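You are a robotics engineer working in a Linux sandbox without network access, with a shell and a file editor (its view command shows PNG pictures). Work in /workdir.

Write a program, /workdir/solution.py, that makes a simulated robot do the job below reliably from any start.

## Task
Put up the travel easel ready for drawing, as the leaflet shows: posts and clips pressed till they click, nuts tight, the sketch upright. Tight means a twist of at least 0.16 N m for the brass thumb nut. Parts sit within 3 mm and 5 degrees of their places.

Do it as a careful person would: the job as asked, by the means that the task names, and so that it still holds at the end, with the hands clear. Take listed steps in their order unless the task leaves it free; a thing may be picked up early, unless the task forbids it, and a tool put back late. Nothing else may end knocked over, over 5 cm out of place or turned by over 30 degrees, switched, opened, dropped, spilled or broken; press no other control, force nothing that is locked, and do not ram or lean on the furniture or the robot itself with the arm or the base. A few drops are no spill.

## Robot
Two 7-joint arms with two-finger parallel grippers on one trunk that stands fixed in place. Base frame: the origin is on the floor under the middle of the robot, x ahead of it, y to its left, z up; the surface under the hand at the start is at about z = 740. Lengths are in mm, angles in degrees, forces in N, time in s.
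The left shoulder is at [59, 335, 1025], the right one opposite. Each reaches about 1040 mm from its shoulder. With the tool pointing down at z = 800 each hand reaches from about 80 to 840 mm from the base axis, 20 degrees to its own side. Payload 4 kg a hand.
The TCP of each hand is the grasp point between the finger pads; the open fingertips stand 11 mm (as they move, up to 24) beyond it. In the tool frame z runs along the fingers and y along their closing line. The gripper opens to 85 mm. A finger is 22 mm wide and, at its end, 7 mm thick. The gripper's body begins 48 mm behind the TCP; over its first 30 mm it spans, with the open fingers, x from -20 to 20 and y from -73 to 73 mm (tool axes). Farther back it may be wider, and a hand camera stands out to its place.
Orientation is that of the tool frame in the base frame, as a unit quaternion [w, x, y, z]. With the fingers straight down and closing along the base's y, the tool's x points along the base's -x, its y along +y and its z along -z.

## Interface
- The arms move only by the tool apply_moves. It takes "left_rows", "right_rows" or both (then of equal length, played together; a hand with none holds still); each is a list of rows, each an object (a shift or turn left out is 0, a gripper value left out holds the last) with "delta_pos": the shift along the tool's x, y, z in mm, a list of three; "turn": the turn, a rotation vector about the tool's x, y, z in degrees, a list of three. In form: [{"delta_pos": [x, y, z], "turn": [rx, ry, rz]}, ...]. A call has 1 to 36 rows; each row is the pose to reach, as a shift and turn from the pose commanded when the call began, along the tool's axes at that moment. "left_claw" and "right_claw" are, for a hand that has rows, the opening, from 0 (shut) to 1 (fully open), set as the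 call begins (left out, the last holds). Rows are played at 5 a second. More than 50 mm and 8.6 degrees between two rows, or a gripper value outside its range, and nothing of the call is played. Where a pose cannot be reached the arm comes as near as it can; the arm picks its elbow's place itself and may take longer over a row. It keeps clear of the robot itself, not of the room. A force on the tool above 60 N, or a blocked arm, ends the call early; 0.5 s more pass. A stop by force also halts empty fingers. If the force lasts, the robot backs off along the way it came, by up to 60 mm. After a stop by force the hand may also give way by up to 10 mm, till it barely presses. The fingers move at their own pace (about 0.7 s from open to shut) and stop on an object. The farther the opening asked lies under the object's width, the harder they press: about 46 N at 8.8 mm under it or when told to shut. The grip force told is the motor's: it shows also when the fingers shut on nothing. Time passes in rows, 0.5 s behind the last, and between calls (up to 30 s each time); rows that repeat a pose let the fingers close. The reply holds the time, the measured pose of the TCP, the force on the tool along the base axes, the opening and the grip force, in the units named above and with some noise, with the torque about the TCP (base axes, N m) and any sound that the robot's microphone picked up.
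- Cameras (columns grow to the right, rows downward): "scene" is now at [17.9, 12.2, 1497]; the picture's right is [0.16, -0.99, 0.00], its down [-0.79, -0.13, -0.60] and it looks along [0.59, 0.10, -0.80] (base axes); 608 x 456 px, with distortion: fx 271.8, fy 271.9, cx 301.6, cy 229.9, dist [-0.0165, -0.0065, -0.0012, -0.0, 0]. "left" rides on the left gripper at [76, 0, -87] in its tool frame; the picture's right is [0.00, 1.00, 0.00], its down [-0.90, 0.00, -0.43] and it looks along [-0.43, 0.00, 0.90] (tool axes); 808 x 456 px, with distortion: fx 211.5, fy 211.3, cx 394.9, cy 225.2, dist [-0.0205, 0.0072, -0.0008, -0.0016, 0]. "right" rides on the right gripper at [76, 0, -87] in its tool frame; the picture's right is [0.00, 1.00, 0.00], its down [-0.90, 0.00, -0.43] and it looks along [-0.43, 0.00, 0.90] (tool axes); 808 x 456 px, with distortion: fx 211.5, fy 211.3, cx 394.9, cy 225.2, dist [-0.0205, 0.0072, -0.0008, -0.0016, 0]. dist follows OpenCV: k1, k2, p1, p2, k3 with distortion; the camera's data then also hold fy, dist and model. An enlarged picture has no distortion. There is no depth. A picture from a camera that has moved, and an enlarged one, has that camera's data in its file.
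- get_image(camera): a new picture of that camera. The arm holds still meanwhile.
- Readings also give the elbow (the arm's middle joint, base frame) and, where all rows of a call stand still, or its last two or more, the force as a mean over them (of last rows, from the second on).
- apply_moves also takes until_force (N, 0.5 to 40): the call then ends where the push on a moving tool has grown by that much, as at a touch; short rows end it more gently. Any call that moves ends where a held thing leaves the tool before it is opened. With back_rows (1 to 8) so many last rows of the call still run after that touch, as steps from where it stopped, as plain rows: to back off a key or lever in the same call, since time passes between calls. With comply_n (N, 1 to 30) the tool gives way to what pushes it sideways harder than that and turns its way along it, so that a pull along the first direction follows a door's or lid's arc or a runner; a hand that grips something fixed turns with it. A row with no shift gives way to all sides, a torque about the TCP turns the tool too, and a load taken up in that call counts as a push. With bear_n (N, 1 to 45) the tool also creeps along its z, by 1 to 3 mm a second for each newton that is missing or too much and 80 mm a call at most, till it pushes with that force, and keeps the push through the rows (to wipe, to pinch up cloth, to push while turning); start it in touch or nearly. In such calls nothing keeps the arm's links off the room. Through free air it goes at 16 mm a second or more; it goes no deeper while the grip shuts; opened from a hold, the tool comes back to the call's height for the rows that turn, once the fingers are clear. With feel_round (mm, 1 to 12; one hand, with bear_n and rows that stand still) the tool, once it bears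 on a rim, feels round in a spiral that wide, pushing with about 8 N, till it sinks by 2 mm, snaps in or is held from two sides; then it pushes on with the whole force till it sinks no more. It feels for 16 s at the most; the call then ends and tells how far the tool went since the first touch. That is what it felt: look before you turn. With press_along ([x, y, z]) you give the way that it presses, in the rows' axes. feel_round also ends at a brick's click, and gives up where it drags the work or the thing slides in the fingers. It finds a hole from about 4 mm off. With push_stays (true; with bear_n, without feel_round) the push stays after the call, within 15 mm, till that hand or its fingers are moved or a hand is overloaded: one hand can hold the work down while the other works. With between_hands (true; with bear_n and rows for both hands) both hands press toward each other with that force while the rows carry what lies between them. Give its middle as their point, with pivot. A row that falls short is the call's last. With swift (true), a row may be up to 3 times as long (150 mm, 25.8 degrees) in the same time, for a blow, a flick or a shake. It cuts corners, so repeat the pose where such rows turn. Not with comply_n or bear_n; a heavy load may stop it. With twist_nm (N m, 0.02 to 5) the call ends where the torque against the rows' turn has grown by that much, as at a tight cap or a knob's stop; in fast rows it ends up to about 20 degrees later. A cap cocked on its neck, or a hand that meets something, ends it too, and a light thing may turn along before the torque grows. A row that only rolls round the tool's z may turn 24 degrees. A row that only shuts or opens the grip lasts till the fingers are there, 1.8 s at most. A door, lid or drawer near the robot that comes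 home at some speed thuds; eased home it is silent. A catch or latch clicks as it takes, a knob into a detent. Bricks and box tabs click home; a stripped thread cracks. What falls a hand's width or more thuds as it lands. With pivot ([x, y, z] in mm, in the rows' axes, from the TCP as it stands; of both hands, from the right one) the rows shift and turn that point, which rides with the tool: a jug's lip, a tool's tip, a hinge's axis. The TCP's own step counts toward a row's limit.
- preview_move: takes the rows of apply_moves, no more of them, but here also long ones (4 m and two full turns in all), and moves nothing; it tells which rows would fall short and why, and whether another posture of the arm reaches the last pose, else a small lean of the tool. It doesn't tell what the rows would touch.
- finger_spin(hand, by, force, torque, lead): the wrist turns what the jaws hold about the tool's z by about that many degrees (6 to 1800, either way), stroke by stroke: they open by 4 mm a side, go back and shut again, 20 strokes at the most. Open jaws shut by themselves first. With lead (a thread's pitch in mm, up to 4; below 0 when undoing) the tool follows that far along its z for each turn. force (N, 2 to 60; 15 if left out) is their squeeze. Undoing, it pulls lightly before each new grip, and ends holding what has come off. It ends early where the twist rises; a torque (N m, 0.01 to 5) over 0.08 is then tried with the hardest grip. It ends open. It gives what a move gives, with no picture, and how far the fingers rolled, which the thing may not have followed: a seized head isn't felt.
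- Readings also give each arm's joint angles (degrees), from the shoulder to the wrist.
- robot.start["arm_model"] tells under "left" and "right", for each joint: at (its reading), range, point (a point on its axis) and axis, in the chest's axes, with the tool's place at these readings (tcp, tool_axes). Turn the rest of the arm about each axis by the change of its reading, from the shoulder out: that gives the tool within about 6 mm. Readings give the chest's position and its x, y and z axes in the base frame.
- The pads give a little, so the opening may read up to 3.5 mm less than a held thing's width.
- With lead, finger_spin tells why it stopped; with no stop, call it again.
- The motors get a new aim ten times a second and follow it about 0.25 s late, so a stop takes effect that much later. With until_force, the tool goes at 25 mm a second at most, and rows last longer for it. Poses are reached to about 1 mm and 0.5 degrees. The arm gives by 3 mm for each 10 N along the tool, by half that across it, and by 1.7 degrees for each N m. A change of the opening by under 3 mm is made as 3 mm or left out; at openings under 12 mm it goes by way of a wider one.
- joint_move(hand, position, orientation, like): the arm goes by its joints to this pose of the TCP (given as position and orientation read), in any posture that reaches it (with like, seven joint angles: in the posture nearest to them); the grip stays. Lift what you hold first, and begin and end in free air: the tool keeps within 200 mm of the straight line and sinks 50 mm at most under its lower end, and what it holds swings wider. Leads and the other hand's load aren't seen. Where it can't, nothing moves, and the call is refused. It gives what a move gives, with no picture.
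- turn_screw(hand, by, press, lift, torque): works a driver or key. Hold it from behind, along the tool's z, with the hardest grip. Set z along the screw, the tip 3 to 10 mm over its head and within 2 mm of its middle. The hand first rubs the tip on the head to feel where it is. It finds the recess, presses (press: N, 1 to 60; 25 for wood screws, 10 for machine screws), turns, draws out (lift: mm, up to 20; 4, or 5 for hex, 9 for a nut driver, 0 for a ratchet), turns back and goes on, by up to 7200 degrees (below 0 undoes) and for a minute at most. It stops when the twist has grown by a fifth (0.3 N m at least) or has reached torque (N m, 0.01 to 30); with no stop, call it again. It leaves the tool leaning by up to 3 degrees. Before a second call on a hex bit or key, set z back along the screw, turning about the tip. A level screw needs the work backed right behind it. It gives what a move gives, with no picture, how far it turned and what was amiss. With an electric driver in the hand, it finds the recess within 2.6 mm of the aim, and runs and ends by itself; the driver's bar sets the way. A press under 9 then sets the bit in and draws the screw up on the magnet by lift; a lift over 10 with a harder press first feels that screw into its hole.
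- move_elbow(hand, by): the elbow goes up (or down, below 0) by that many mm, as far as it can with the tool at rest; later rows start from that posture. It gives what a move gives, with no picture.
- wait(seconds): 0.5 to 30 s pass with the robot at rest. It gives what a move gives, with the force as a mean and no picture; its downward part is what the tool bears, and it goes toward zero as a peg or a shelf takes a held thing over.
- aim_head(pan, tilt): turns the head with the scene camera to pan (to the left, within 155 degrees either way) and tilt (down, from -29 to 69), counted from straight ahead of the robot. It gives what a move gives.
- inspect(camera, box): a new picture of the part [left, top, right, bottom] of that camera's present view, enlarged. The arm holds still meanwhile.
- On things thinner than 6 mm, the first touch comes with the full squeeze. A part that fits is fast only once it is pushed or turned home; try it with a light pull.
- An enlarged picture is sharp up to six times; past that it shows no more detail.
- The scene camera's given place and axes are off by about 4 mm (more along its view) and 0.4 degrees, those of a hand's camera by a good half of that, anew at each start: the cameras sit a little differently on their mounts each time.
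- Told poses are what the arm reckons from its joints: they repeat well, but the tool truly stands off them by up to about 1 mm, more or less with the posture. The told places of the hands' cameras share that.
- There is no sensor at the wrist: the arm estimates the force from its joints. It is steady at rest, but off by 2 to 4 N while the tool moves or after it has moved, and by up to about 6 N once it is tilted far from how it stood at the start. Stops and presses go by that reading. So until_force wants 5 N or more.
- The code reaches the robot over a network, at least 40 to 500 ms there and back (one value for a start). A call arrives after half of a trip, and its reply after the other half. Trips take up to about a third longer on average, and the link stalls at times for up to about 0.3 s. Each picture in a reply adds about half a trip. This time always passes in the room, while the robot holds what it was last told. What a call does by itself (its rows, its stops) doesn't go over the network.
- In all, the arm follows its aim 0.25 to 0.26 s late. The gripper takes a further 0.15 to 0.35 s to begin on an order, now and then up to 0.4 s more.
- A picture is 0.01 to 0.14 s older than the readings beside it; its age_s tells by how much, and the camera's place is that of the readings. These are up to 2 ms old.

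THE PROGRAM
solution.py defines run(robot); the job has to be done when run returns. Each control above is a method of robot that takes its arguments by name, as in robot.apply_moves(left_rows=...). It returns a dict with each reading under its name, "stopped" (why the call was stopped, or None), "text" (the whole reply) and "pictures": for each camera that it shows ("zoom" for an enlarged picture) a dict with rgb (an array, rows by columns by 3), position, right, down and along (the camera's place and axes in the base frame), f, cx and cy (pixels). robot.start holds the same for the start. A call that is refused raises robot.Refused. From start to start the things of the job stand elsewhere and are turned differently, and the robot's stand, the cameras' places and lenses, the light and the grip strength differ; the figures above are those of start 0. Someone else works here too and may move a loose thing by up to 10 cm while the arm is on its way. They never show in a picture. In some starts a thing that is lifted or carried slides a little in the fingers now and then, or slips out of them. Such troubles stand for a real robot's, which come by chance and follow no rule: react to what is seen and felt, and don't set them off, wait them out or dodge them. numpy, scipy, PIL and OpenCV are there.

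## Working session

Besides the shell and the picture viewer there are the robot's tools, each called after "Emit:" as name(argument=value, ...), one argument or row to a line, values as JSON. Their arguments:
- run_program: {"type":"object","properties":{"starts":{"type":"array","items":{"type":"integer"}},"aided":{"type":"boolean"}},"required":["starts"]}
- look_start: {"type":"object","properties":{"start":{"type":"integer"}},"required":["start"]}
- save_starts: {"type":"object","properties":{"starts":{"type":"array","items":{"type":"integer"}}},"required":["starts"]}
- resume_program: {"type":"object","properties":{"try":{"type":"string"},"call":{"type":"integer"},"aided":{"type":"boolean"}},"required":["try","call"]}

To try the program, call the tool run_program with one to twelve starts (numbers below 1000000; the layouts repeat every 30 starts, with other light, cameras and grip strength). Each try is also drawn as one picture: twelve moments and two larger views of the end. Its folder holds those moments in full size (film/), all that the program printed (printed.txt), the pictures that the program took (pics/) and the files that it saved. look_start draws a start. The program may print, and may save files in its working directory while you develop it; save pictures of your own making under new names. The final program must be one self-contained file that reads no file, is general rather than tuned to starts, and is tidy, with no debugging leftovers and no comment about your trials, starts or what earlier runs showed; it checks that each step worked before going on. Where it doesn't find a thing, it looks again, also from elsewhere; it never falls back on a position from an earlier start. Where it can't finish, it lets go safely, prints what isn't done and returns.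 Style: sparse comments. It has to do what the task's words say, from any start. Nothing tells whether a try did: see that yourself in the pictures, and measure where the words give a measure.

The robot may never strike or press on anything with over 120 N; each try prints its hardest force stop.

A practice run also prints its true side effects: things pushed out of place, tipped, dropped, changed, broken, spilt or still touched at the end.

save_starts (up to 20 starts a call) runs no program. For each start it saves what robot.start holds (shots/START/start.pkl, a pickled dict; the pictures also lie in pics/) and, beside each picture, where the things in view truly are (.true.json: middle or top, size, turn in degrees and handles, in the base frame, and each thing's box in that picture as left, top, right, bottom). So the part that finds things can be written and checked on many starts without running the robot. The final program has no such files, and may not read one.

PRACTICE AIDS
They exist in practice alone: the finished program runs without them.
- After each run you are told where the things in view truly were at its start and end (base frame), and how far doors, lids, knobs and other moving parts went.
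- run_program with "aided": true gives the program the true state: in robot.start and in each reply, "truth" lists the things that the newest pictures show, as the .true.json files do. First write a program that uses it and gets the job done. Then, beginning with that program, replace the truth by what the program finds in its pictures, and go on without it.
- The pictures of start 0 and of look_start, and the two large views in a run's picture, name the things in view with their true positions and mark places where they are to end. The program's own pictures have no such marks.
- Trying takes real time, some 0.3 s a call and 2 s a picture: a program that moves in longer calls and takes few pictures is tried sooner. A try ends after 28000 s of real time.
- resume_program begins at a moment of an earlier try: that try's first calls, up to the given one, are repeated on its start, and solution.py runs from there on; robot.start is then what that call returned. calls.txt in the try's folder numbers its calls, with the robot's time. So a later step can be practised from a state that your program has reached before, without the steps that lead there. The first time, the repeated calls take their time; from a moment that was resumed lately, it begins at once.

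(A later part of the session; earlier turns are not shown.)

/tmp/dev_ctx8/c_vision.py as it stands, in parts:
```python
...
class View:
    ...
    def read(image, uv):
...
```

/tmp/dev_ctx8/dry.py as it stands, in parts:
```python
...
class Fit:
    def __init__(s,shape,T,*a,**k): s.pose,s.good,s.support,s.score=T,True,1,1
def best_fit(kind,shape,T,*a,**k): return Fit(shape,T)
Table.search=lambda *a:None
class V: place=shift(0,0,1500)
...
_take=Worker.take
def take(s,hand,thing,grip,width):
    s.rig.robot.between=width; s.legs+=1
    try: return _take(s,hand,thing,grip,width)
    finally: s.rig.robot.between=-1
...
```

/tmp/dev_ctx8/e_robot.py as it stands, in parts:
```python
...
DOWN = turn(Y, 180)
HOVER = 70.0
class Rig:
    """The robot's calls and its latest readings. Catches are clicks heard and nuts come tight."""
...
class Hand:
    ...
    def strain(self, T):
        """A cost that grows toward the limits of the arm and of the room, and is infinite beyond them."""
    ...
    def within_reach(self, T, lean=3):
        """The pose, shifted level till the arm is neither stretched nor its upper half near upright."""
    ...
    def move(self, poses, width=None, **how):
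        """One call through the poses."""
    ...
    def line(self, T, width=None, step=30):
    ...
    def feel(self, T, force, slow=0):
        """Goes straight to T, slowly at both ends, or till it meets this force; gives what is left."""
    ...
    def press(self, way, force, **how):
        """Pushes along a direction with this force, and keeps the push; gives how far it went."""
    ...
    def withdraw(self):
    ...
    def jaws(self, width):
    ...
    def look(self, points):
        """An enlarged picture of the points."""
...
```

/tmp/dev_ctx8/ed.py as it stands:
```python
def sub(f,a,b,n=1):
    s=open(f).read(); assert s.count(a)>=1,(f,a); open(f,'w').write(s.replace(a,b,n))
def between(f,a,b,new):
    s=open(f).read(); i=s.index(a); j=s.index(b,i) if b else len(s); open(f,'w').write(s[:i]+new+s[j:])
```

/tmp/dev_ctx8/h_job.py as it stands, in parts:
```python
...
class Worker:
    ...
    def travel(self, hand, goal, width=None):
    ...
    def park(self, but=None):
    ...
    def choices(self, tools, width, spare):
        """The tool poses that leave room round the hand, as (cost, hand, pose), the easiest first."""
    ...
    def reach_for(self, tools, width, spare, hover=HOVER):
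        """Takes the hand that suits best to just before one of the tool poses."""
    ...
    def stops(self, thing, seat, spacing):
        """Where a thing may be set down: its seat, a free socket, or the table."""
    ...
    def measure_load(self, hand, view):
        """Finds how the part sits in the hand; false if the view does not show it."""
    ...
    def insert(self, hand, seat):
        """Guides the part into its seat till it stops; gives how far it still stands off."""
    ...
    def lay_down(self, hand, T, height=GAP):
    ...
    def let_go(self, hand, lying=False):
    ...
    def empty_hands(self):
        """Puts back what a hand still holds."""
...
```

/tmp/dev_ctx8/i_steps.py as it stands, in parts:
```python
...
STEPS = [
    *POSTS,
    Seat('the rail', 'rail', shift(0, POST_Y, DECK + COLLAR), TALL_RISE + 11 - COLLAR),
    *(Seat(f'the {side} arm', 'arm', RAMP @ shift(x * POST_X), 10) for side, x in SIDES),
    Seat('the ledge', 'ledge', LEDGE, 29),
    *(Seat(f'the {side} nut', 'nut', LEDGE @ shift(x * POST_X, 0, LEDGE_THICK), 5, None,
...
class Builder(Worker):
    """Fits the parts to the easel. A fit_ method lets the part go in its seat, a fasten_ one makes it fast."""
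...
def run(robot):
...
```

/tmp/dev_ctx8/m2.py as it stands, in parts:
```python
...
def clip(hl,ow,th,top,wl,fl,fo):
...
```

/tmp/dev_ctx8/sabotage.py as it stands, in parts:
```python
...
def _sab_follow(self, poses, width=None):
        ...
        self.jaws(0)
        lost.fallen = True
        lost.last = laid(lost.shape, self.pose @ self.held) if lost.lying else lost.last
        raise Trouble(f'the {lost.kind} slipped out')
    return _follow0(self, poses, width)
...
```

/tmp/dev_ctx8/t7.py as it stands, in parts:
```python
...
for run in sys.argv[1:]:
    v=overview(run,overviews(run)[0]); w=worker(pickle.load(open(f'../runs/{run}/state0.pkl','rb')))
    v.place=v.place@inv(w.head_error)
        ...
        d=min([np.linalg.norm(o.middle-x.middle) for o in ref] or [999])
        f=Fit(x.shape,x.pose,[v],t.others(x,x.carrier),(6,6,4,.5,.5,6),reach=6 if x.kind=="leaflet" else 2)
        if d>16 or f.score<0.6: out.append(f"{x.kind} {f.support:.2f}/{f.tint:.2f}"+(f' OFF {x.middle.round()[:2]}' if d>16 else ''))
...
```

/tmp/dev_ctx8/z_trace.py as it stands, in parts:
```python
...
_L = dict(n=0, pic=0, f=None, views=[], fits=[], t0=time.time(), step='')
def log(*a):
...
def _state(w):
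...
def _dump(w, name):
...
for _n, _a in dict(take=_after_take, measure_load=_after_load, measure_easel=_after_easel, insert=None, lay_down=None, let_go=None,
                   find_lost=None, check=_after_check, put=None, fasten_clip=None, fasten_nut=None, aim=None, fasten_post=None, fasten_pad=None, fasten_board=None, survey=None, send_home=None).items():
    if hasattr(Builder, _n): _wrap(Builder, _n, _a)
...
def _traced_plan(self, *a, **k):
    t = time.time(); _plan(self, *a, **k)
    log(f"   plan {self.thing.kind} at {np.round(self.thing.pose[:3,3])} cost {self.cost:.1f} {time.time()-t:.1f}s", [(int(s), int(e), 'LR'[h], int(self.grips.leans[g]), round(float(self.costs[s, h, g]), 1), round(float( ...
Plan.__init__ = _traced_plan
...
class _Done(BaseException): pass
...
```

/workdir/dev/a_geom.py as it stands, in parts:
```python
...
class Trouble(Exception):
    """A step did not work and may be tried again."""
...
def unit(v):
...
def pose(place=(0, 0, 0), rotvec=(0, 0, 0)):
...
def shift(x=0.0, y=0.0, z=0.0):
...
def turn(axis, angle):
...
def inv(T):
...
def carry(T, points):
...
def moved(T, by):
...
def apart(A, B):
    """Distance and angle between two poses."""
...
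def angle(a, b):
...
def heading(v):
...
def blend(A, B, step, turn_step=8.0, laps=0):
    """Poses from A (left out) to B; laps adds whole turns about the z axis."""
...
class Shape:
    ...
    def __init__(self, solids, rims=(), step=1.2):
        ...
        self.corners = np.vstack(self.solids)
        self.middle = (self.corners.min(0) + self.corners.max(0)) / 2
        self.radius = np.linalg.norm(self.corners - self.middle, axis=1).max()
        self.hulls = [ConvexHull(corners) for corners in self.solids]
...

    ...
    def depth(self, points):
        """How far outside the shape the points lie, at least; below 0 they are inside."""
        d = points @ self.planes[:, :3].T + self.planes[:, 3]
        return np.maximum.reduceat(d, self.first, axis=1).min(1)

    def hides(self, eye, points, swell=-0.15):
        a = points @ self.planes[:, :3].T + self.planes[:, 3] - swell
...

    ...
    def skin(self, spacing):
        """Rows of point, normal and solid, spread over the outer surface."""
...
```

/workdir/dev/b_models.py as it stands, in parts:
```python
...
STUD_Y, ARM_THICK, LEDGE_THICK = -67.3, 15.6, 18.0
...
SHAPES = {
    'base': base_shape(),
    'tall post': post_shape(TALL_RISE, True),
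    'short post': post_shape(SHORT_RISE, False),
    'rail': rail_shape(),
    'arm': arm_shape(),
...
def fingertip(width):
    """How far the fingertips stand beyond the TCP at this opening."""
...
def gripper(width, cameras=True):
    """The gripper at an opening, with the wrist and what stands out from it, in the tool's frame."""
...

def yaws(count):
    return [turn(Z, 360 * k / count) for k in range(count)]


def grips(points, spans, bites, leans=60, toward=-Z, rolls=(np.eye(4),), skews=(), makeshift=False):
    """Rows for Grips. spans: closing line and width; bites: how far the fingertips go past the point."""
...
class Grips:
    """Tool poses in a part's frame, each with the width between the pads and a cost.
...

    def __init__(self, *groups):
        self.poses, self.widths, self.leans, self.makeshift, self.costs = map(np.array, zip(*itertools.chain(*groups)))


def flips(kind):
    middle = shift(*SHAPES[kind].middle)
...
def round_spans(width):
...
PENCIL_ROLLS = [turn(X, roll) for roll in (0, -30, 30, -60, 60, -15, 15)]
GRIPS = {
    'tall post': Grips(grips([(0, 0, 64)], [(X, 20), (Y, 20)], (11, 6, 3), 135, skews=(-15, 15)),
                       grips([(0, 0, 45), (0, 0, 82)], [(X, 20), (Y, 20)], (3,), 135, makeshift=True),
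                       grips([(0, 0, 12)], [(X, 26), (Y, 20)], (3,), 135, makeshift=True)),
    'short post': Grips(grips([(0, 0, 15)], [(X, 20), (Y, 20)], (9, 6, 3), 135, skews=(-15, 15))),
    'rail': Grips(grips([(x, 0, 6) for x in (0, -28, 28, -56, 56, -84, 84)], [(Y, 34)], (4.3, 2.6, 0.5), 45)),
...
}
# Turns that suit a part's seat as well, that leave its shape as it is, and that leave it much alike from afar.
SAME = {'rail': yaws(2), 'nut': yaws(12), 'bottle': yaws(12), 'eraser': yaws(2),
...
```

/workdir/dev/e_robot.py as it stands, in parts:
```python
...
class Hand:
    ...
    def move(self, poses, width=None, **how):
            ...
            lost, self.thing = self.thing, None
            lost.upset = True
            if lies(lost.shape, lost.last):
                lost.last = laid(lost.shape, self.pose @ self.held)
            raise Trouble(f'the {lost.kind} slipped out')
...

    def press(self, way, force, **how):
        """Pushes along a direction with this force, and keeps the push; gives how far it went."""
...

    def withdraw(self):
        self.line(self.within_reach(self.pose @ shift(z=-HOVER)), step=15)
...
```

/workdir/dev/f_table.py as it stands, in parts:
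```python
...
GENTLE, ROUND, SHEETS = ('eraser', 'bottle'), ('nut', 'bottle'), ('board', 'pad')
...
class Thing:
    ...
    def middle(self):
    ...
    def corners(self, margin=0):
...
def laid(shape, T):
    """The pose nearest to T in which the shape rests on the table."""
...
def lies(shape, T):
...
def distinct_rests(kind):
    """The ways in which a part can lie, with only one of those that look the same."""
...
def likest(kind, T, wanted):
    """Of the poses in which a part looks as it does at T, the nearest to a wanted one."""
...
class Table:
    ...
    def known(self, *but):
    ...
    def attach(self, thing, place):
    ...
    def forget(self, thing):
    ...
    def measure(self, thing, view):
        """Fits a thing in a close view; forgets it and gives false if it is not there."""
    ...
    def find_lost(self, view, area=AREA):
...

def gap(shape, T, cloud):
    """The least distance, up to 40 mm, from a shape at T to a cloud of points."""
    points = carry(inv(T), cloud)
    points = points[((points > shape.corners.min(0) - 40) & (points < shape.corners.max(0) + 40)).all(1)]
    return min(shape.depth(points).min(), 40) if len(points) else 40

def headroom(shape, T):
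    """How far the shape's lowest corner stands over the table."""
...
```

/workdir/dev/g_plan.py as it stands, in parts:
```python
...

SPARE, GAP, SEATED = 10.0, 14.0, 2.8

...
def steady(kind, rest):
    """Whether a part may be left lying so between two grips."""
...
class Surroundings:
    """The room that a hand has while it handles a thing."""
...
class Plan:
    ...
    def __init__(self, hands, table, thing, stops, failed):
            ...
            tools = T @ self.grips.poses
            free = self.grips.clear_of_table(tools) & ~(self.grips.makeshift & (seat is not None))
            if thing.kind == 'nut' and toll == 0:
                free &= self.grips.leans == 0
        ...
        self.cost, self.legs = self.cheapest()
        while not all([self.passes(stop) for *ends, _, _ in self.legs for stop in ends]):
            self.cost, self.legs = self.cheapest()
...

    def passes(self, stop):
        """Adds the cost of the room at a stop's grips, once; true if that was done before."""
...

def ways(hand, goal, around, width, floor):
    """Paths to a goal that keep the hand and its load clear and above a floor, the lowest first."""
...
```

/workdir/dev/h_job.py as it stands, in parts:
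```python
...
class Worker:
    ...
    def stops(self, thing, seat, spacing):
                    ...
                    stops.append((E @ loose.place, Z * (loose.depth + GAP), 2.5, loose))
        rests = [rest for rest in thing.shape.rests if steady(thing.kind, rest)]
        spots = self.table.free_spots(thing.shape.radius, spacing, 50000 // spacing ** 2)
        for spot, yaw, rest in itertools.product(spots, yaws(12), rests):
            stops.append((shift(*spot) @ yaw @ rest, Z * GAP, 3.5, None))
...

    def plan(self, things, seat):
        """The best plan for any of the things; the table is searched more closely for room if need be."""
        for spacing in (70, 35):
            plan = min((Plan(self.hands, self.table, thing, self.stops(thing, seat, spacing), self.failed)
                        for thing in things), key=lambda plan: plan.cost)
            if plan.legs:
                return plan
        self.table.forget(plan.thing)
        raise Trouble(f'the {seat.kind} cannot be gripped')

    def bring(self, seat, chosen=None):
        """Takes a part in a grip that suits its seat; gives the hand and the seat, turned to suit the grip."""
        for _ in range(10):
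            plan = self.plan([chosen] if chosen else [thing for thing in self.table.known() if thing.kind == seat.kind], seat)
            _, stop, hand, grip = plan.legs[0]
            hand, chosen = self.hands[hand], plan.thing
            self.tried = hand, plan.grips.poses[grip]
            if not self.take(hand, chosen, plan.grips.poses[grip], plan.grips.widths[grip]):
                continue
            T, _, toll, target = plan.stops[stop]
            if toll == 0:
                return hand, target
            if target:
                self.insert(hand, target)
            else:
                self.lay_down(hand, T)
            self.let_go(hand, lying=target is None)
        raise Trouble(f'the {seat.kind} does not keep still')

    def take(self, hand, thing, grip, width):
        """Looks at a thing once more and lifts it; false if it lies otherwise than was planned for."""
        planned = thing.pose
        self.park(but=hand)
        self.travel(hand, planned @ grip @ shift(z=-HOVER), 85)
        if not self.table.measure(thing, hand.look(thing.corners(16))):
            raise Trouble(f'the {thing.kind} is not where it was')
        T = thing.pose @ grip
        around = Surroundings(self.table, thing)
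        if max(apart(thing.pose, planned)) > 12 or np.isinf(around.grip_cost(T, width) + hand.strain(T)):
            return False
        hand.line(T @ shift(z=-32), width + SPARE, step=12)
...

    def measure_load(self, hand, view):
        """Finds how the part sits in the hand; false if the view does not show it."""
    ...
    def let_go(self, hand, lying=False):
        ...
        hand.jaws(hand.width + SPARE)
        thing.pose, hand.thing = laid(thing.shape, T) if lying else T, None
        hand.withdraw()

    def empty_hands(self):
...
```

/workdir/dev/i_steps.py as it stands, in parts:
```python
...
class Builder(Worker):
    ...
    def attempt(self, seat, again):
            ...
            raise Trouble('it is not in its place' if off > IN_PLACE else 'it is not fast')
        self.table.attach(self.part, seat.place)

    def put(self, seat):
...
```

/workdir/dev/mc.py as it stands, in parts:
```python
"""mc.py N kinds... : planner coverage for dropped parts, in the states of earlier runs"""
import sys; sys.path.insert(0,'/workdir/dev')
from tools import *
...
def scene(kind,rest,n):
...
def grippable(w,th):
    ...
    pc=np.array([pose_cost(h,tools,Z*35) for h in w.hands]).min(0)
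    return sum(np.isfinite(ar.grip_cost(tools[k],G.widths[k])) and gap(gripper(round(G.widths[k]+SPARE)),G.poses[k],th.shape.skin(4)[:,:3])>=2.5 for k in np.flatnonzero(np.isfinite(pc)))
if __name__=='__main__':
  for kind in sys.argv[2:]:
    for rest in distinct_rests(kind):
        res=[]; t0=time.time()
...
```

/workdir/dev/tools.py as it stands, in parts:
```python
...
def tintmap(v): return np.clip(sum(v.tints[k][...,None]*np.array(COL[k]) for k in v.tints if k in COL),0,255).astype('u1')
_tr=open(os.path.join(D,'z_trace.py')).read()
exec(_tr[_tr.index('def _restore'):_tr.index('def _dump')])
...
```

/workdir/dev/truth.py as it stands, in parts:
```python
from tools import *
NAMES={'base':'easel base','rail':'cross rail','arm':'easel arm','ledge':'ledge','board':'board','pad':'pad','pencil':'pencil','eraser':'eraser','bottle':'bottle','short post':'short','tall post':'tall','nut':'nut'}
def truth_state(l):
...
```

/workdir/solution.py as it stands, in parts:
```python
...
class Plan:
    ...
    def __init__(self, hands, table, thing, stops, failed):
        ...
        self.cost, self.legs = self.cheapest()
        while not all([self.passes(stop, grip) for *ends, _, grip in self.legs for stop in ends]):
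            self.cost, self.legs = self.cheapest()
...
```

```bash
cd /workdir/dev; cat > /tmp/e2.py <<'EOF'
import sys,re; sys.path.insert(0,'/workdir/dev')
from ed import *
s=open('f_table.py').read(); i=s.index("def gap(shape"); helpers=s[i:]; open('f_table.py','w').write(s[:i].rstrip()+'\n')
open('a_geom.py','a').write('\n\n'+helpers)
sub('g_plan.py',"SPARE, GAP, SEATED = 10.0, 14.0, 2.8","GAP, SEATED = 14.0, 2.8")
sub('b_models.py',"def yaws(count):","SPARE = 10.0\n\n\ndef yaws(count):")
between('b_models.py',"    def __init__(self, *groups):","def flips",'''    def __init__(self, shape, groups):
        rows = [(T, width, *rest) for T, width, *rest in itertools.chain(*groups)
                if gap(gripper(round(width + SPARE)), T, shape.skin(4)[:, :3]) > 2.5]
        self.poses, self.widths, self.leans, self.makeshift, self.costs = map(np.array, zip(*rows))


''')
between('b_models.py',"GRIPS = {","# Turns that",'''GRIPS = {kind: Grips(SHAPES[kind], groups) for kind, *groups in [
    ('tall post', grips([(0, 0, 64)], [(X, 20), (Y, 20)], (11, 6, 3), 135, skews=(-15, 15)),
     grips([(0, 0, 45), (0, 0, 82)], [(X, 20), (Y, 20)], (3,), 135, makeshift=True),
     grips([(0, 0, 12)], [(X, 26), (Y, 20)], (3,), 135, makeshift=True)),
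    ('short post', grips([(0, 0, 15)], [(X, 20), (Y, 20)], (9, 6, 3), 135, skews=(-15, 15))),
    ('rail', grips([(x, 0, 6) for x in (0, -28, 28, -56, 56, -84, 84)], [(Y, 34)], (4.3, 2.6, 0.5), 45)),
    ('arm', grips([(0, y, 7.5) for y in (0, -25, 25, 50)], [(X, 20)], (5.5, 4, 2, 0), 45, skews=(-12, 12)),
     grips([(0, STUD_Y, 33)], [(Y, 6)], (3.5,), 90, makeshift=True),
     *(grips([(0, y, 7.8) for y in (0, -35, 45)], [(Z, ARM_THICK)], (2,), 30, way, makeshift=True) for way in (X, -X))),
    ('ledge', grips([(x, -1, 9) for x in (0, -36, 36, -72, 72)], [(Y, 42)], (7, 5, 3), 45)),
    ('nut', grips([(0, 0, 8)], round_spans(23.6), (5.5, 2.5, 0.5), 45),
     grips([(0, 0, 8)], [(Y, 23.6)], (2.5, 0.5), 120, Z, makeshift=True)),
    ('board', grips([(0, 135, 3)], [(Z, 6)], (4,), 45, -Y)),
    ('pad', grips([(0, 126, 4.5)], [(Z, 9)], (4,), 45, -Y)),
    ('clip', grips([(0, 2.5, z) for z in (-8, 8)], [(X, 40)], (7.5,), 90, -Y, skews=(-12, 12)),
     grips([(0, -14, z) for z in (-4, 4)], [(X, 40)], (7.5, 4), 90, Y, makeshift=True),
     grips([(x, -8, 0) for x in (-12, 12)], [(Z, 19)], (6, 2), 180, -Y, makeshift=True)),
    ('eraser', grips([(0, 0, 21)], [(X, 14), (Y, 40)], (5, 3, 0), 45),
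     grips([(0, 0, 17)], [(X, 14), (Y, 40)], (3, 1), 135, makeshift=True),
     grips([(0, 0, 13)], [(Z, 26)], (3,), 135, X, makeshift=True)),
    ('bottle', grips([(0, 0, 32)], round_spans(29), (7, 3)),
     grips([(0, 0, 26)], [(Y, 29)], (7, 3), 120, Z, makeshift=True)),
    ('pencil', grips([(x, 0, 0) for x in (0, -20, 20, -42, 42, -64, 60)], [(Y, 7)], (4.5, 2.2), 30, rolls=PENCIL_ROLLS)),
]}
''')
sub('g_plan.py',"            free = self.grips.clear_of_table(tools) & ~(self.grips.makeshift & (seat is not None))\n",
"            free = headroom(gripper(round(self.grips.widths.max())), tools) > 1.2\n            free &= ~self.grips.makeshift | (seat is None)\n")
sub('g_plan.py',"self.passes(stop) for *ends, _, _ in","self.passes(stop, grip) for *ends, _, grip in")
between('g_plan.py',"    def passes(","def ways(",'''    def room_cost(self, stop, grip):
        return self.around.grip_cost(self.stops[stop][0] @ self.grips.poses[grip], self.grips.widths[grip])

    def passes(self, stop, grip):
        """Whether a grip has all the room it wants; if not, the stop's grips are costed for room, once."""
        T, _, toll, seat = self.stops[stop]
        if seat is None and np.isfinite(toll) and gap(self.thing.shape, T, self.around.all) < 20:
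            self.costs[stop] = np.inf
        elif stop in self.checked or self.room_cost(stop, grip) == 0:
            return True
        self.checked.add(stop)
        for other in np.flatnonzero(np.isfinite(self.costs[stop]).any(0)):
            self.costs[stop, :, other] += self.room_cost(stop, other)
        return False


''')
sub('h_job.py',"        rests = [rest for rest in thing.shape.rests if steady(thing.kind, rest)]\n",
"        rests = [rest for rest in thing.shape.rests\n                 if steady(thing.kind, rest) or thing.upset and angle(rest[2, :3], thing.pose[2, :3]) < 3]\n")
between('h_job.py',"    def plan(self, things","    def measure_load",'''    def plan(self, things, seat):
        """The best plan for any of the things; the table is searched more closely for room if need be."""
        for spacing in (70, 35):
            plan = min((Plan(self.hands, self.table, thing, self.stops(thing, seat, spacing), self.failed)
                        for thing in things), key=lambda plan: plan.cost)
            if plan.legs:
                break
        return plan

    def bring(self, seat, chosen=None):
        """Takes a part in a grip that suits its seat; gives the hand and the seat, turned to suit the grip."""
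        for _ in range(10):
            plan = self.plan([chosen] if chosen else [thing for thing in self.table.known() if thing.kind == seat.kind], seat)
            chosen = plan.thing
            if not plan.legs:
                if chosen.upset or lies(chosen.shape, chosen.pose):
                    self.drag(chosen)
                self.table.forget(chosen)
                raise Trouble(f'the {seat.kind} could not be gripped where it lay')
            start, stop, hand, grip = plan.legs[0]
            hand = self.hands[hand]
            self.tried = hand, plan.grips.poses[grip]
            if not self.take(hand, chosen, plan.stops[start][0], plan.grips.poses[grip], plan.grips.widths[grip]):
                continue
            T, _, toll, target = plan.stops[stop]
            if toll == 0:
                return hand, target
            if target:
                self.insert(hand, target)
            else:
                self.lay_down(hand, T)
            self.let_go(hand, lying=target is None)
        raise Trouble(f'the {seat.kind} does not keep still')

    def drag(self, thing):
        """Presses on a part with the shut fingers and draws it into the open, or over from its side."""
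        around, cloud, options = Surroundings(self.table, thing), thing.cloud(), []
        top = cloud[np.argmax(cloud[:, 2] - 0.3 * np.linalg.norm((cloud - thing.middle)[:, :2], axis=1))]
        for way in (yaw[:3, 0] * length for yaw in yaws(16) for length in (30, 70)):
            gaps = [gap(thing.shape, moved(thing.pose, way * t), around.all) for t in np.linspace(0, 1, 9)]
            if min(gaps) > min(gaps[0], 3) - 1:
                astray = np.linalg.norm((top + way)[:2] - (480, 0))
                options.append((0.15 * astray + 20 * unit(way) @ thing.pose[:3, 2] - gaps[-1], way))
        tools = [shift(*top) @ yaw @ turn(Y, lean) @ DOWN @ shift(z=-fingertip(0))
                 for yaw in yaws(12) for lean in (0, -15, 15, -30, 30)]
        for _, way in sorted(options, key=lambda option: option[0]):
            free = [T for T in tools if all(around.room(gripper(0), moved(T, way * t)) > 2 for t in (0, 0.5, 1))]
            if free:
                hand, T = self.reach_for(free, 0, 2)
                hand.line(T @ shift(z=-15), 0)
                hand.feel(T @ shift(z=3), 6)
                hand.press(-Z, 7, along=way)
                thing.pose = moved(thing.pose, way)
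                return hand.withdraw()

    def take(self, hand, thing, planned, grip, width):
        """Looks at a thing once more and lifts it; false if it lies otherwise than was planned for."""
        self.park(but=hand)
        self.travel(hand, planned @ grip @ shift(z=-HOVER), 85)
        if not self.table.measure(thing, hand.look(thing.corners(16))):
            raise Trouble(f'the {thing.kind} is not where it was')
        found = likest(thing.kind, thing.pose, planned)
        T, around = found @ grip, Surroundings(self.table, thing)
        if max(apart(found, planned)) > 12 or np.isinf(around.grip_cost(T, width) + hand.strain(T)):
            return False
        hand.line(T @ shift(z=-32), width + SPARE, step=12)
        if hand.feel(T, 9) < 2.5:
            hand.jaws(width - 4 if thing.kind in GENTLE else 0)
        if abs(hand.width - width + 1) > 3.5:
            hand.jaws(max(hand.width, width) + SPARE)
            hand.withdraw()
            self.table.forget(thing)
            raise Trouble(f'the {thing.kind} did not come between the fingers')
        hand.thing, hand.held = thing, inv(hand.pose) @ found
        hand.held[1, 3] -= carry(hand.held, grip[:3, 3])[1]
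        thing.last, thing.pose, thing.carrier = found, None, None
        hand.line(hand.within_reach(moved(hand.pose, Z * 35)), step=9)
        return True

''')
sub('h_job.py',"laid(thing.shape, T) if lying else T, None\n","laid(thing.shape, T) if lying else T, None\n        thing.upset &= lying\n")
between('e_robot.py',"    def press(self","    def withdraw",'''    def press(self, way, force, along=(0, 0, 0), **how):
        """Pushes one way with this force, sliding along if told to, and keeps the push; gives how far it went."""
        start = self.pose
        poses = [start] * 5 + blend(start, moved(start, along), 4)
        self.move(poses, bear_n=float(np.clip(force - self.idle_force @ way, 1, 45)),
                  press_along=(way @ start[:3, :3]).tolist(), **how)
        return (self.pose - start)[:3, 3] @ way

''')
sub('i_steps.py',"        self.table.attach(self.part, seat.place)\n","        aside = carry(inv(self.easel.pose @ seat.place), self.part.middle)[0] if seat.kind in SHEETS else 0\n        self.table.attach(self.part, seat.place @ shift(aside))\n")
EOF
python /tmp/e2.py
sed -i 's/ and gap(gripper(round(G.widths\[k\]+SPARE)),G.poses\[k\],th.shape.skin(4)\[:,:3\])>=2.5//' mc.py
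sed -i 's/    for rest in distinct_rests(kind):/    for rest in [r for r in distinct_rests(kind) if np.ptp(carry(r,SHAPES[kind].corners)[:,2])<80]:/' mc.py
(python mc.py 12 nut clip eraser bottle > /tmp/mcA.txt 2>&1 &) ; timeout 570 python mc.py 12 pencil arm 'tall post' 'short post' > /tmp/mcB.txt 2>&1; cat /tmp/mcA.txt /tmp/mcB.txt
```

```text
nut [0. 0. 1.] 10/11 X0(base40,g0) 1 2 1 1 1 1 1 1 1 1 20s
nut [ 0.75 -0.    0.66] 10/11 X0(base40,g0) 2 1 2 1 1 2 1 1 2 1 84s
nut [ 1. -0.  0.] 10/11 X0(base40,g0) 3 2 2 2 2 3 2 2 3 2 148s
nut [ 0.  0. -1.] 0/11 X0(base40,g0) X1(base40,g8) X2(base40,g4) X3(base40,g8) X4(hold14,g2) X5(base40,g2) X6(base40,g8) X7(base40,g8) X9(base40,g8) X10(base40,g6) X11(base40,g8) 48s
clip [ 0.  -0.1  1. ] 12/12 1 1 1 1 1 2 1 1 1 1 1 1 23s
pencil [-0.  0.  1.] 4/10 1 1 X4(base12,g0) X5(base0,g0) 1 X7(crad3,g0) X8(crad12,g0) 1 X10(crad12,g0) X11(crad1,g0) 33s
arm [0. 0. 1.] 12/12 1 1 2 1 1 1 1 1 1 1 1 1 17s
arm [1. 0. 0.] 12/12 3 3 2 2 2 3 3 3 2 2 2 2 81s
arm [-1.  0.  0.] 11/12 2 3 3 2 2 2 3 3 2 X9(arm5,g0) 2 3 52s
arm [ 0.   -0.17 -0.98] 0/12 X0(nut12,g0) X1(base15,g0) X2(hold1,g0) X3(base18,g0) X4(nut21,g0) X5(hold11,g0) X6(nut22,g0) X7(clip12,g0) X8(hold10,g0) X9(hold6,g0) X10(nut18,g0) X11(base11,g0) 41s
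tall post [ 1.    0.   -0.05] 11/12 1 2 2 2 X4(hold1,g0) 2 1 2 2 2 2 2 34s
tall post [0. 1. 0.] 11/12 X0(shor7,g0) 3 2 2 3 2 3 3 2 3 3 2 25s
tall post [ 0. -1.  0.] 12/12 2 2 1 2 2 2 2 1 2 2 1 2 19s
tall post [-1.    0.   -0.05] 10/12 2 2 2 1 X4(hold2,g0) 1 2 2 2 2 2 X11(hold13,g0) 44s
short post [0. 0. 1.] 12/12 1 1 1 1 1 1 1 1 1 1 1 1 24s
short post [1. 0. 0.] 11/12 1 X1(base10,g0) 1 1 1 2 1 2 2 1 1 1 22s
short post [0. 1. 0.] 10/12 3 3 2 2 2 3 2 X7(base1,g0) 2 X9(base3,g0) 2 2 30s
short post [ 0. -1.  0.] 10/12 2 2 2 1 1 2 2 X7(base0,g0) 3 X9(base3,g0) 2 2 34s
short post [-1.  0.  0.] 12/12 2 2 2 1 1 1 2 2 2 2 2 2 24s
```

```bash
cd /workdir/dev; cat /tmp/mcA.txt | tail -3; ps aux | grep mc.py | head -3; pkill -f mc.py; cat > /tmp/q.py <<'EOF'
import sys; sys.path.insert(0,'/workdir/dev')
from mc import *
for n in (4,8,10,11):
    w,th,seat=scene('pencil',distinct_rests('pencil')[0],n)
    G=GRIPS['pencil']; ar=Surroundings(w.table,th); tools=th.pose@G.poses
    pc=np.array([pose_cost(h,tools,Z*35) for h in w.hands]).min(0)
    hr=headroom(gripper(7),tools)
    print(n,th.middle,heading(th.pose[:3,0]),np.isfinite(pc).sum(),(hr>1.2).sum(),(np.isfinite(pc)&(hr>1.2)).sum())
    for k in np.flatnonzero(np.isfinite(pc)&(hr>1.2)):
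        T=tools[k]@shift(z=fingertip(7)-fingertip(17)); sh=gripper(17)
        print('   ',G.poses[k][:3,3],round(hr[k],2),round(headroom(sh,T),2),round(gap(sh,T,ar.sure),1),round(gap(sh,T,ar.rough),1),round(ar.room(gripper(85),T@shift(z=-HOVER)),1))
EOF
python /tmp/q.py | head -50
```

```text
nut [ 0.  0. -1.] 0/11 X0(base40,g0) X1(base40,g8) X2(base40,g4) X3(base40,g8) X4(hold14,g2) X5(base40,g2) X6(base40,g8) X7(base40,g8) X9(base40,g8) X10(base40,g6) X11(base40,g8) 48s
clip [ 0.  -0.1  1. ] 12/12 1 1 1 1 1 2 1 1 1 1 1 1 23s
clip [1. 0. 0.] 12/12 3 2 3 3 3 3 3 3 3 3 2 2 174s
agent    10346  0.0  0.0   4320  2696 ?        S    23:50   0:00 grep mc.py
4 [455.06  -7.13 743.46] -98.83983967044752 754 14 14
    [ 0.    0.   22.51] 1.26 1.26 -12.2 17.0 -3.1
    [ 0.    0.   22.51] 1.26 1.26 -12.2 17.0 -3.1
    [-20.     0.    22.51] 1.26 1.26 -12.9 17.0 -3.3
    [-20.     0.    22.51] 1.26 1.26 -12.9 17.0 -3.3
    [20.    0.   22.51] 1.26 1.26 -12.6 18.2 -2.0
    [20.    0.   22.51] 1.26 1.26 -12.6 18.2 -2.0
    [-42.     0.    22.51] 1.26 1.26 -13.6 17.0 -2.1
    [-42.     0.    22.51] 1.26 1.26 -13.6 17.0 -2.1
    [42.    0.   22.51] 1.26 1.26 -12.9 11.8 -0.8
    [42.    0.   22.51] 1.26 1.26 -12.9 11.8 -0.8
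    [-64.     0.    22.51] 1.26 1.26 -13.1 23.0 -2.0
    [-64.     0.    22.51] 1.26 1.26 -13.1 23.0 -2.0
    [60.    0.   22.51] 1.26 1.26 -13.5 7.2 0.8
    [60.    0.   22.51] 1.26 1.26 -13.5 7.2 0.8
8 [446.92  -3.88 743.46] -77.55039069672516 738 14 14
    [ 0.    0.   22.51] 1.26 1.26 -13.3 11.3 0.6
    [ 0.    0.   22.51] 1.26 1.26 -13.3 11.3 0.6
    [-20.     0.    22.51] 1.26 1.26 -12.4 1.0 1.1
    [-20.     0.    22.51] 1.26 1.26 -12.4 1.0 1.1
    [20.    0.   22.51] 1.26 1.26 -13.4 15.4 -1.6
    [20.    0.   22.51] 1.26 1.26 -13.4 8.3 -1.6
    [-42.     0.    22.51] 1.26 1.26 -13.0 0.0 1.9
    [-42.     0.    22.51] 1.26 1.26 -13.0 0.0 1.9
    [42.    0.   22.51] 1.26 1.26 -13.9 18.8 -3.2
    [42.    0.   22.51] 1.26 1.26 -13.9 4.8 -3.2
    [-64.     0.    22.51] 1.26 1.26 -12.9 13.5 0.4
    [-64.     0.    22.51] 1.26 1.26 -12.9 13.5 0.4
    [60.    0.   22.51] 1.26 1.26 -13.2 6.4 -3.2
    [60.    0.   22.51] 1.26 1.26 -13.2 4.5 -3.2
10 [296.88  66.99 743.46] -88.39330848654262 686 14 14
    [ 0.    0.   22.51] 1.26 1.26 -12.3 11.9 -2.2
    [ 0.    0.   22.51] 1.26 1.26 -12.3 11.9 -2.2
    [-20.     0.    22.51] 1.26 1.26 -12.9 4.3 -1.8
    [-20.     0.    22.51] 1.26 1.26 -12.9 4.3 -1.8
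    [20.    0.   22.51] 1.26 1.26 -12.5 14.6 -2.8
    [20.    0.   22.51] 1.26 1.26 -12.5 14.6 -2.8
    [-42.     0.    22.51] 1.26 1.26 -13.4 -0.7 -1.5
    [-42.     0.    22.51] 1.26 1.26 -13.4 -0.7 -1.5
    [42.    0.   22.51] 1.26 1.26 -13.9 14.6 -2.5
    [42.    0.   22.51] 1.26 1.26 -13.9 14.6 -2.5
    [-64.     0.    22.51] 1.26 1.26 -13.1 9.1 -0.0
    [-64.     0.    22.51] 1.26 1.26 -13.1 9.1 -0.0
    [60.    0.   22.51] 1.26 1.26 -12.6 14.6 -3.2
    [60.    0.   22.51] 1.26 1.26 -12.6 14.6 -3.2
11 [289.09 193.14 743.46] -61.046607493476586 670 14 14
    [ 0.    0.   22.51] 1.26 1.26 -13.9 -1.4 1.5
    [ 0.    0.   22.51] 1.26 1.26 -13.9 -1.4 1.5
    [-20.     0.    22.51] 1.26 1.26 -13.9 0.5 0.4
    [-20.     0.    22.51] 1.26 1.26 -13.9 0.5 0.4
```

```bash
cd /workdir/dev; python - <<'EOF'
import sys; sys.path.insert(0,'/workdir/dev')
from ed import *
sub('b_models.py',"grips([(0, 0, 8)], [(Y, 23.6)], (2.5, 0.5), 120, Z, makeshift=True)","grips([(0, 0, 5), (0, 0, 8)], [(Y, 23.6)], (3, 0.5), 120, Z, makeshift=True)")
EOF
cat > /tmp/q.py <<'EOF'
import sys; sys.path.insert(0,'/workdir/dev')
from mc import *
import cProfile,pstats
def go():
  for kind,r,n in (('clip',1,0),('clip',1,3),('nut',3,6),('nut',2,1)):
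    w,th,seat=scene(kind,distinct_rests(kind)[r],n); t=time.time()
    p=w.plan([th],seat); print(kind,len(p.stops),len(p.checked),p.cost,p.legs,time.time()-t)
cProfile.run('go()','/tmp/prof'); pstats.Stats('/tmp/prof').sort_stats('cumtime').print_stats(16)
EOF
python /tmp/q.py | cut -c1-200 | head -40
```

```text
clip 484 20 14.113201 [(np.int64(1), np.int64(401), np.int64(1), np.int64(290)), (np.int64(401), np.int64(142), np.int64(0), np.int64(24)), (np.int64(142), np.int64(3), np.int64(0), np.int64(9))] 7.75
clip 484 7 14.170395 [(np.int64(1), np.int64(353), np.int64(1), np.int64(294)), (np.int64(353), np.int64(78), np.int64(0), np.int64(15)), (np.int64(78), np.int64(3), np.int64(1), np.int64(9))] 3.18670
nut 384 64 17.918745 [(np.int64(10), np.int64(235), np.int64(1), np.int64(274)), (np.int64(235), np.int64(341), np.int64(1), np.int64(166)), (np.int64(341), np.int64(12), np.int64(1), np.int64(18))] 1
nut 264 6 11.520101 [(np.int64(0), np.int64(174), np.int64(0), np.int64(264)), (np.int64(174), np.int64(33), np.int64(1), np.int64(159)), (np.int64(33), np.int64(17), np.int64(1), np.int64(19))] 3.118
Wed Dec 30 23:51:44 2026    /tmp/prof

         8450001 function calls (8351884 primitive calls) in 39.237 seconds

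   Ordered by: cumulative time
   List reduced from 326 to 16 due to restriction <16>

   ncalls  tottime  percall  cumtime  percall filename:lineno(function)
        1    0.000    0.000   39.237   39.237 {built-in method builtins.exec}
        1    0.000    0.000   39.237   39.237 <string>:1(<module>)
        1    0.001    0.001   39.237   39.237 /tmp/q.py:4(go)
        4    0.000    0.000   34.030    8.508 h_job.py:166(plan)
 40422/15    0.023    0.000   34.030    2.269 {built-in method builtins.min}
        8    0.000    0.000   34.030    4.254 h_job.py:169(<genexpr>)
        4    0.112    0.028   33.918    8.479 g_plan.py:77(__init__)
      390    0.088    0.000   29.758    0.076 g_plan.py:123(passes)
     8129    0.053    0.000   29.227    0.004 g_plan.py:120(room_cost)
     8129    0.134    0.000   29.174    0.004 g_plan.py:51(grip_cost)
    16878    5.010    0.000   28.981    0.002 a_geom.py:231(gap)
    15780    4.799    0.000   14.630    0.001 a_geom.py:158(depth)
     4193    0.013    0.000    8.891    0.002 g_plan.py:48(room)
   345775    8.484    0.000    8.484    0.000 {method 'reduce' of 'numpy.ufunc' objects}
    15780    8.319    0.001    8.319    0.001 {method 'reduceat' of 'numpy.ufunc' objects}
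    16878    0.019    0.000    6.048    0.000 {method 'all' of 'numpy.ndarray' objects}
```

```bash
cd /workdir/dev; cat > /tmp/q2.py <<'EOF'
import sys; sys.path.insert(0,'/workdir/dev')
from mc import *
w,th,seat=scene('nut',distinct_rests('nut')[3],6); ar=Surroundings(w.table,th); G=GRIPS['nut']; sh=gripper(34); Ts=th.pose@G.poses[G.makeshift]; Ts=Ts[headroom(sh,Ts)>1]
def g1(shape,T,cloud): return gap(shape,T,cloud)
def g2(shape,T,cloud,most=40):
    p=T[:3,:3].T@(cloud-T[:3,3]).T
    p=p[:,(np.abs(p-shape.middle[:,None])<np.ptp(shape.corners,axis=0)[:,None]/2+most).all(0)]
    return min([most]+[(f[:,:3]@p+f[:,3:]).max(0).min(initial=most) for f in shape.faces])
def g3(shape,T,cloud): return g2(shape,T,cloud,12)
def g4(shape,T,cloud,most=40):
    p=T[:3,:3].T@cloud.T
    p-=(T[:3,3]@T[:3,:3])[:,None]
    p=p[:,(np.abs(p-shape.middle[:,None])<np.ptp(shape.corners,axis=0)[:,None]/2+most).all(0)]
    return min([most]+[(f[:,:3]@p+f[:,3:]).max(0).min(initial=most) for f in shape.faces])
for g in (g1,g2,g3,g4):
    t=time.time(); r=[g(sh,T,ar.all) for T in Ts]; print((time.time()-t)/len(Ts)*1000,np.array(r)[:6])
c=ar.all[np.linalg.norm(ar.all-th.middle,axis=1)<300]; print(len(c),len(ar.all))
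t=time.time(); r=[g4(sh,T,c,12) for T in Ts]; print((time.time()-t)/len(Ts)*1000)
EOF
python /tmp/q2.py
```

```text
2.2941529750823975 [ 6.35 19.4  29.61 39.43 32.11 39.03]
0.5753755569458008 [ 6.35 19.4  29.61 39.43 32.11 39.03]
0.460660457611084 [ 6.35 12.   12.   12.   12.   12.  ]
0.4949212074279785 [ 6.35 19.4  29.61 39.43 32.11 39.03]
10210 41729
0.18688440322875977
```

```bash
cd /workdir/dev; python - <<'EOF'
import sys; sys.path.insert(0,'/workdir/dev')
from ed import *
between('a_geom.py',"        d = points @ self.planes[:, :3].T","    def hides","        return np.min([(faces[:, :3] @ points.T + faces[:, 3:]).max(0) for faces in self.faces], 0)\n\n")
between('a_geom.py',"    points = carry(inv(T), cloud)\n","def headroom",'''    points = T[:3, :3].T @ cloud.T - (T[:3, 3] @ T[:3, :3])[:, None]
    near = (np.abs(points - shape.middle[:, None]) < shape.size[:, None] / 2 + 40).all(0)
    return shape.depth(points[:, near].T).min(initial=40)


''')
sub('a_geom.py',"        self.middle = (self.corners.min(0) + self.corners.max(0)) / 2\n","        self.size = np.ptp(self.corners, axis=0)\n        self.middle = self.corners.min(0) + self.size / 2\n")
EOF
(timeout 560 python mc.py 12 nut eraser > /tmp/mcA.txt 2>&1 &) ; timeout 560 python mc.py 12 clip bottle > /tmp/mcB.txt 2>&1; sleep 5; cat /tmp/mcA.txt /tmp/mcB.txt
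```

```text
nut [0. 0. 1.] 10/11 X0(base40,g0) 1 2 1 1 1 1 1 1 1 1 14s
nut [ 0.75 -0.    0.66] 10/11 X0(base40,g0) 2 1 2 1 1 2 1 1 2 1 25s
nut [ 1. -0.  0.] 10/11 X0(base40,g0) 3 2 2 2 2 3 2 2 3 2 32s
nut [ 0.  0. -1.] 10/11 X0(base40,g0) 3 3 3 3 3 3 3 3 3 3 52s
eraser [0. 0. 1.] 12/12 2 1 1 1 1 1 1 1 1 1 1 1 15s
eraser [1. 0. 0.] 12/12 2 1 2 1 1 2 1 1 1 2 2 1 26s
eraser [ 0. -1.  0.] 12/12 2 2 2 2 2 2 2 2 2 2 2 2 27s
clip [ 0.  -0.1  1. ] 12/12 1 1 1 1 1 2 1 1 1 1 1 1 17s
clip [1. 0. 0.] 12/12 3 2 3 3 3 3 3 3 3 3 2 2 43s
clip [0. 1. 0.] 12/12 2 2 2 2 2 2 2 2 2 2 2 1 26s
clip [ 0. -1.  0.] 12/12 2 3 2 2 3 3 3 2 2 2 2 2 30s
bottle [0. 0. 1.] 12/12 1 1 1 1 1 1 1 1 1 1 1 1 17s
bottle [ 1. -0.  0.] 12/12 1 2 1 2 2 2 1 1 2 1 1 1 25s
bottle [ 0.  0. -1.] 0/12 X0(base40,g20) X1(hold21,g20) X2(base40,g24) X3(base40,g20) X4(base40,g18) X5(base40,g15) X6(hold23,g34) X7(hold16,g30) X8(base40,g10) X9(base40,g20) X10(hold26,g26) X11(base40,g20) 37s
```

```bash
cd /workdir/dev; python - <<'EOF'
import sys; sys.path.insert(0,'/workdir/dev')
from ed import *
sub('sabotage.py',"        lost.fallen = True\n        lost.last = laid(lost.shape, self.pose @ self.held) if lost.lying else lost.last\n","        lost.upset = True\n        lost.last = laid(lost.shape, self.pose @ self.held) if lies(lost.shape, lost.last) else lost.last\n")
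sub('z_trace.py',"survey=None, send_home=None","survey=None, send_home=None, drag=None")
sub('z_trace.py',"""log(f"   plan {self.thing.kind} at {np.round(self.thing.pose[:3,3])} cost""","""log(f"   plan {self.thing.kind} at {np.round(self.thing.middle)} up {(self.thing.pose[2,:3]*100).round().astype(int)} cost""")
EOF
cat > lab.py <<'EOF'

# ---- DEV: drop laboratory
import random
_T = {}
_call1 = Rig.call
def _truth_call(self, method, **a):
    r = _call1(self, method, **a)
    for t in r.get('truth') or []:
        _T.setdefault(t['name'], {})[_L['n']] = _T.get(t['name'], {}).get(_L['n'], []) + [np.round(t['centre']).tolist() + [t.get('yaw')]]
    return r
Rig.call = _truth_call
def _truth(kind):
    key = {'tall post': 'tall', 'short post': 'short', 'arm': 'easel arm'}.get(kind, kind)
    return [(n, v[n]) for name, v in _T.items() if key in name for n in sorted(v)[-1:]]
def _drop(w, hand, rng, home):
    thing = hand.thing; at = carry(hand.pose @ hand.held, thing.shape.middle)
    height = rng.uniform(60, 200); side = (home - at)[:2] * 0.6 + [rng.gauss(0, 15), rng.gauss(0, 15)]
    if thing.kind in SHEETS: side = side * 0
    up = hand.within_reach(moved(hand.pose, Z * max(height - 35 - 25, 1)))
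    hand.line(up, step=40); up = hand.within_reach(moved(up, np.r_[np.clip(side, -60, 60), 0])); hand.line(up, step=40)
    hand.thing = None
    hand.move([moved(up, Z * 8 * k) for k in (1, 2, 3, 4, 4)], hand.width + 6); hand.jaws(0)
    thing.upset = True
    thing.last = laid(thing.shape, hand.pose @ hand.held) if lies(thing.shape, thing.last) else thing.last
    log('DROP', thing.kind, carry(hand.pose @ hand.held, thing.shape.middle).round())
def _lab(w):
    rng = random.Random(int(w.easel.pose[0, 3] * 100)); order = list(LAB); rng.shuffle(order)
    for kind, count in order:
        seat = next(s for s in STEPS if s.kind == kind)
        things = [t for t in w.table.known() if t.kind == kind]
        if not things: continue
        thing = rng.choice(things); home = thing.middle
        for n in range(count + 1):
            log(f"=== lab {kind} {n} call {_L['n']} real {time.time()-_L['t0']:.0f}"); w.part, w.failed, w.table.blanks, notes, hand = None, [], [], [], None
            c0 = _L['n']; first = None
            if time.time() - _L['t0'] > LAB_TIME: return
            for again in range(4):
                w.tried = None
                try:
                    w.empty_hands()
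                    if thing.pose is None or again or w.easel.pose is None: w.find_lost(kind)
                    if thing.pose is None: raise Trouble('unseen')
                    log('TRUTH', _truth(kind), 'est', thing.middle.round())
                    first = first or f"{thing.middle.round().astype(int)} up{(thing.pose[2, :3] * 10).round().astype(int)}"
                    hand, _ = w.bring(seat, thing)
                    if not w.measure_load(hand, hand.look(carry(hand.pose @ hand.held, thing.shape.corners * 1.6))): notes.append('load?')
                    _dump(w, 'load')
                    if n < count: _drop(w, hand, rng, home)
                    else: w.empty_hands()
                    break
                except Trouble as e:
                    notes.append(str(e).replace('the ', '').replace(kind, '')[:28]); hand = None; w.failed += [w.tried] if w.tried else []
            line = f"{kind} #{c0} {first} {'ok' if hand else 'FAIL'} {notes or ''}"
            log('RESULT', n, line)
            if notes: print(line)
            if not hand:
                with contextlib.suppress(Trouble): w.empty_hands()
                if thing.pose is None: w.table.things.remove(thing)
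                break
def _lab_put(self, seat):
    pickle.dump(_state(self), open('state0.pkl', 'wb')); _lab(self); raise _Done()
Builder.put = _lab_put
EOF
(echo; echo "LAB, LAB_TIME = [('nut',4),('clip',4),('arm',2),('tall post',2),('short post',2),('eraser',2),('bottle',2),('pencil',2),('rail',1),('ledge',1)], 2700"; cat lab.py) > y_extra.py
sed -i 's/^Table.search=lambda \*a:None/Table.search=lambda *a:[]/; s/s.pose,s.good,s.support,s.score=T,True,1,1/s.pose,s.good,s.support,s.score,s.evidence=T,True,1,1,1/' dry.py
sed -i 's/def take(s,hand,thing,grip,width):/def take(s,hand,thing,planned,grip,width):/; s/return _take(s,hand,thing,grip,width)/return _take(s,hand,thing,planned,grip,width)/' dry.py
sed -i 's/Fit(x.shape,x.pose,\[v\]/Fit(x.shape,x.pose,v/' t7.py
(timeout 500 python dry.py 025_start22 025_start29 023_start55 025_start85 > /tmp/d1.txt 2>&1 &); timeout 500 python t7.py 025_start22 025_start23 025_start26 025_start85 023_start55 023_start7 024_start48 024_start12; cat /tmp/d1.txt
```

```text
025_start22 38s board 0.33/0.87, pad 0.95/0.52, pencil 0.79/0.71, arm 0.60/0.93, nut 0.94/0.67 OFF [ 325. -243.]
025_start23 36s board 0.59/0.93, pad 0.81/0.71, tall post 0.68/0.87, pencil 0.74/0.77
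025_start26 35s pad 0.80/0.71, cradle 0.88/0.93 OFF [267.  60.], pencil 0.73/0.71 OFF [266.  57.], nut 0.83/0.69
025_start85 33s pad 0.77/0.60, arm 0.64/0.93, bottle 0.87/0.67, nut 0.83/0.37
023_start55 31s pad 0.80/0.65, pencil 0.74/0.78, arm 0.64/0.93, nut 0.62/0.79
023_start7 33s base 0.53/0.88, leaflet 0.46/0.73, pad 0.74/0.61, rail 0.50/0.95
024_start48 33s pad 0.99/0.61, pencil 0.82/0.73
024_start12 33s leaflet 0.76/0.78, pad 0.77/0.65, arm 0.64/0.92, arm 0.65/0.92
the right nut: the nut is not to be seen
the right nut: the nut is not to be seen
the right nut: the nut is not to be seen
the right nut: the nut is not to be seen
the right nut: the nut is not to be seen
the right nut: the nut is not to be seen
the right nut: the nut is not to be seen
the right nut: the nut is not to be seen
025_start22 0 0 6 9' 1 0 2 4 2 -1X | j [ 81  79  51 123  62 114 151] minJ2 13 jm 9 short 0 20s ['nut']
the right nut: the nut could not be gripped where it lay
025_start29 0 0 6 9' 1 0 0 1 0 inf'' 2 0 5' 6' 0 0 0 | j [ 85  84  52 136 114 107 137] minJ2 13 jm 2 short 0 36s 
023_start55 0 0 4 8' 1 0 0 13' 3 5' 2 0 2 5' 4' 0 1 | j [ 81  75  56 127  83 106 143] minJ2 10 jm 2 short 0 31s 
the ledge: neither hand reaches there
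the ledge: neither hand reaches there
the ledge: neither hand reaches there
the ledge: neither hand reaches there
the ledge: neither hand reaches there
the ledge: neither hand reaches there
the ledge: neither hand reaches there
the ledge: neither hand reaches there
025_start85 0 0 7 8' 1 1 0 infX | j [ 81  71  45 124  83 106 144] minJ2 13 jm 1 short 0 22s 
```

```bash
cd /workdir/dev; python - <<'EOF'
import sys; sys.path.insert(0,'/workdir/dev')
from ed import *
between('h_job.py',"        tools = [shift(*top) @ yaw","    def take(",'''        tools = np.array([shift(*top + 5 * Z) @ yaw @ turn(Y, lean) @ DOWN @ shift(z=-fingertip(0))
                          for yaw in yaws(12) for lean in (0, -15, 15, -30, 30)])
        options.sort(key=lambda option: option[0])
        for (_, way), (_, hand, T) in itertools.product(options, self.choices(tools, 0, 1)):
            path = np.array([moved(T, way * t - 5 * Z) for t in (0, 0.5, 1)])
            if np.isfinite(pose_cost(hand, path, Z)).all() and min(around.room(gripper(0), at) for at in path) > 2:
                self.park(but=hand)
                self.travel(hand, T @ shift(z=-HOVER), 0)
                hand.line(T @ shift(z=-8))
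                hand.feel(moved(T, -8 * Z), 6)
                hand.press(-Z, 7, along=way)
                thing.pose = moved(thing.pose, way)
                return hand.withdraw()

''')
EOF
timeout 500 python dry.py 025_start85; python build.py dev
```

```text
the ledge: the ledge could not be gripped where it lay
the ledge: the ledge could not be gripped where it lay
the ledge: the ledge could not be gripped where it lay
the ledge: the ledge could not be gripped where it lay
the ledge: the ledge could not be gripped where it lay
the ledge: the ledge could not be gripped where it lay
the ledge: the ledge could not be gripped where it lay
the ledge: the ledge could not be gripped where it lay
025_start85 0 0 7 8' 1 1 0 infX | j [ 81  71  45 125  83 106 144] minJ2 13 jm 1 short 0 25s 
2198 lines
```

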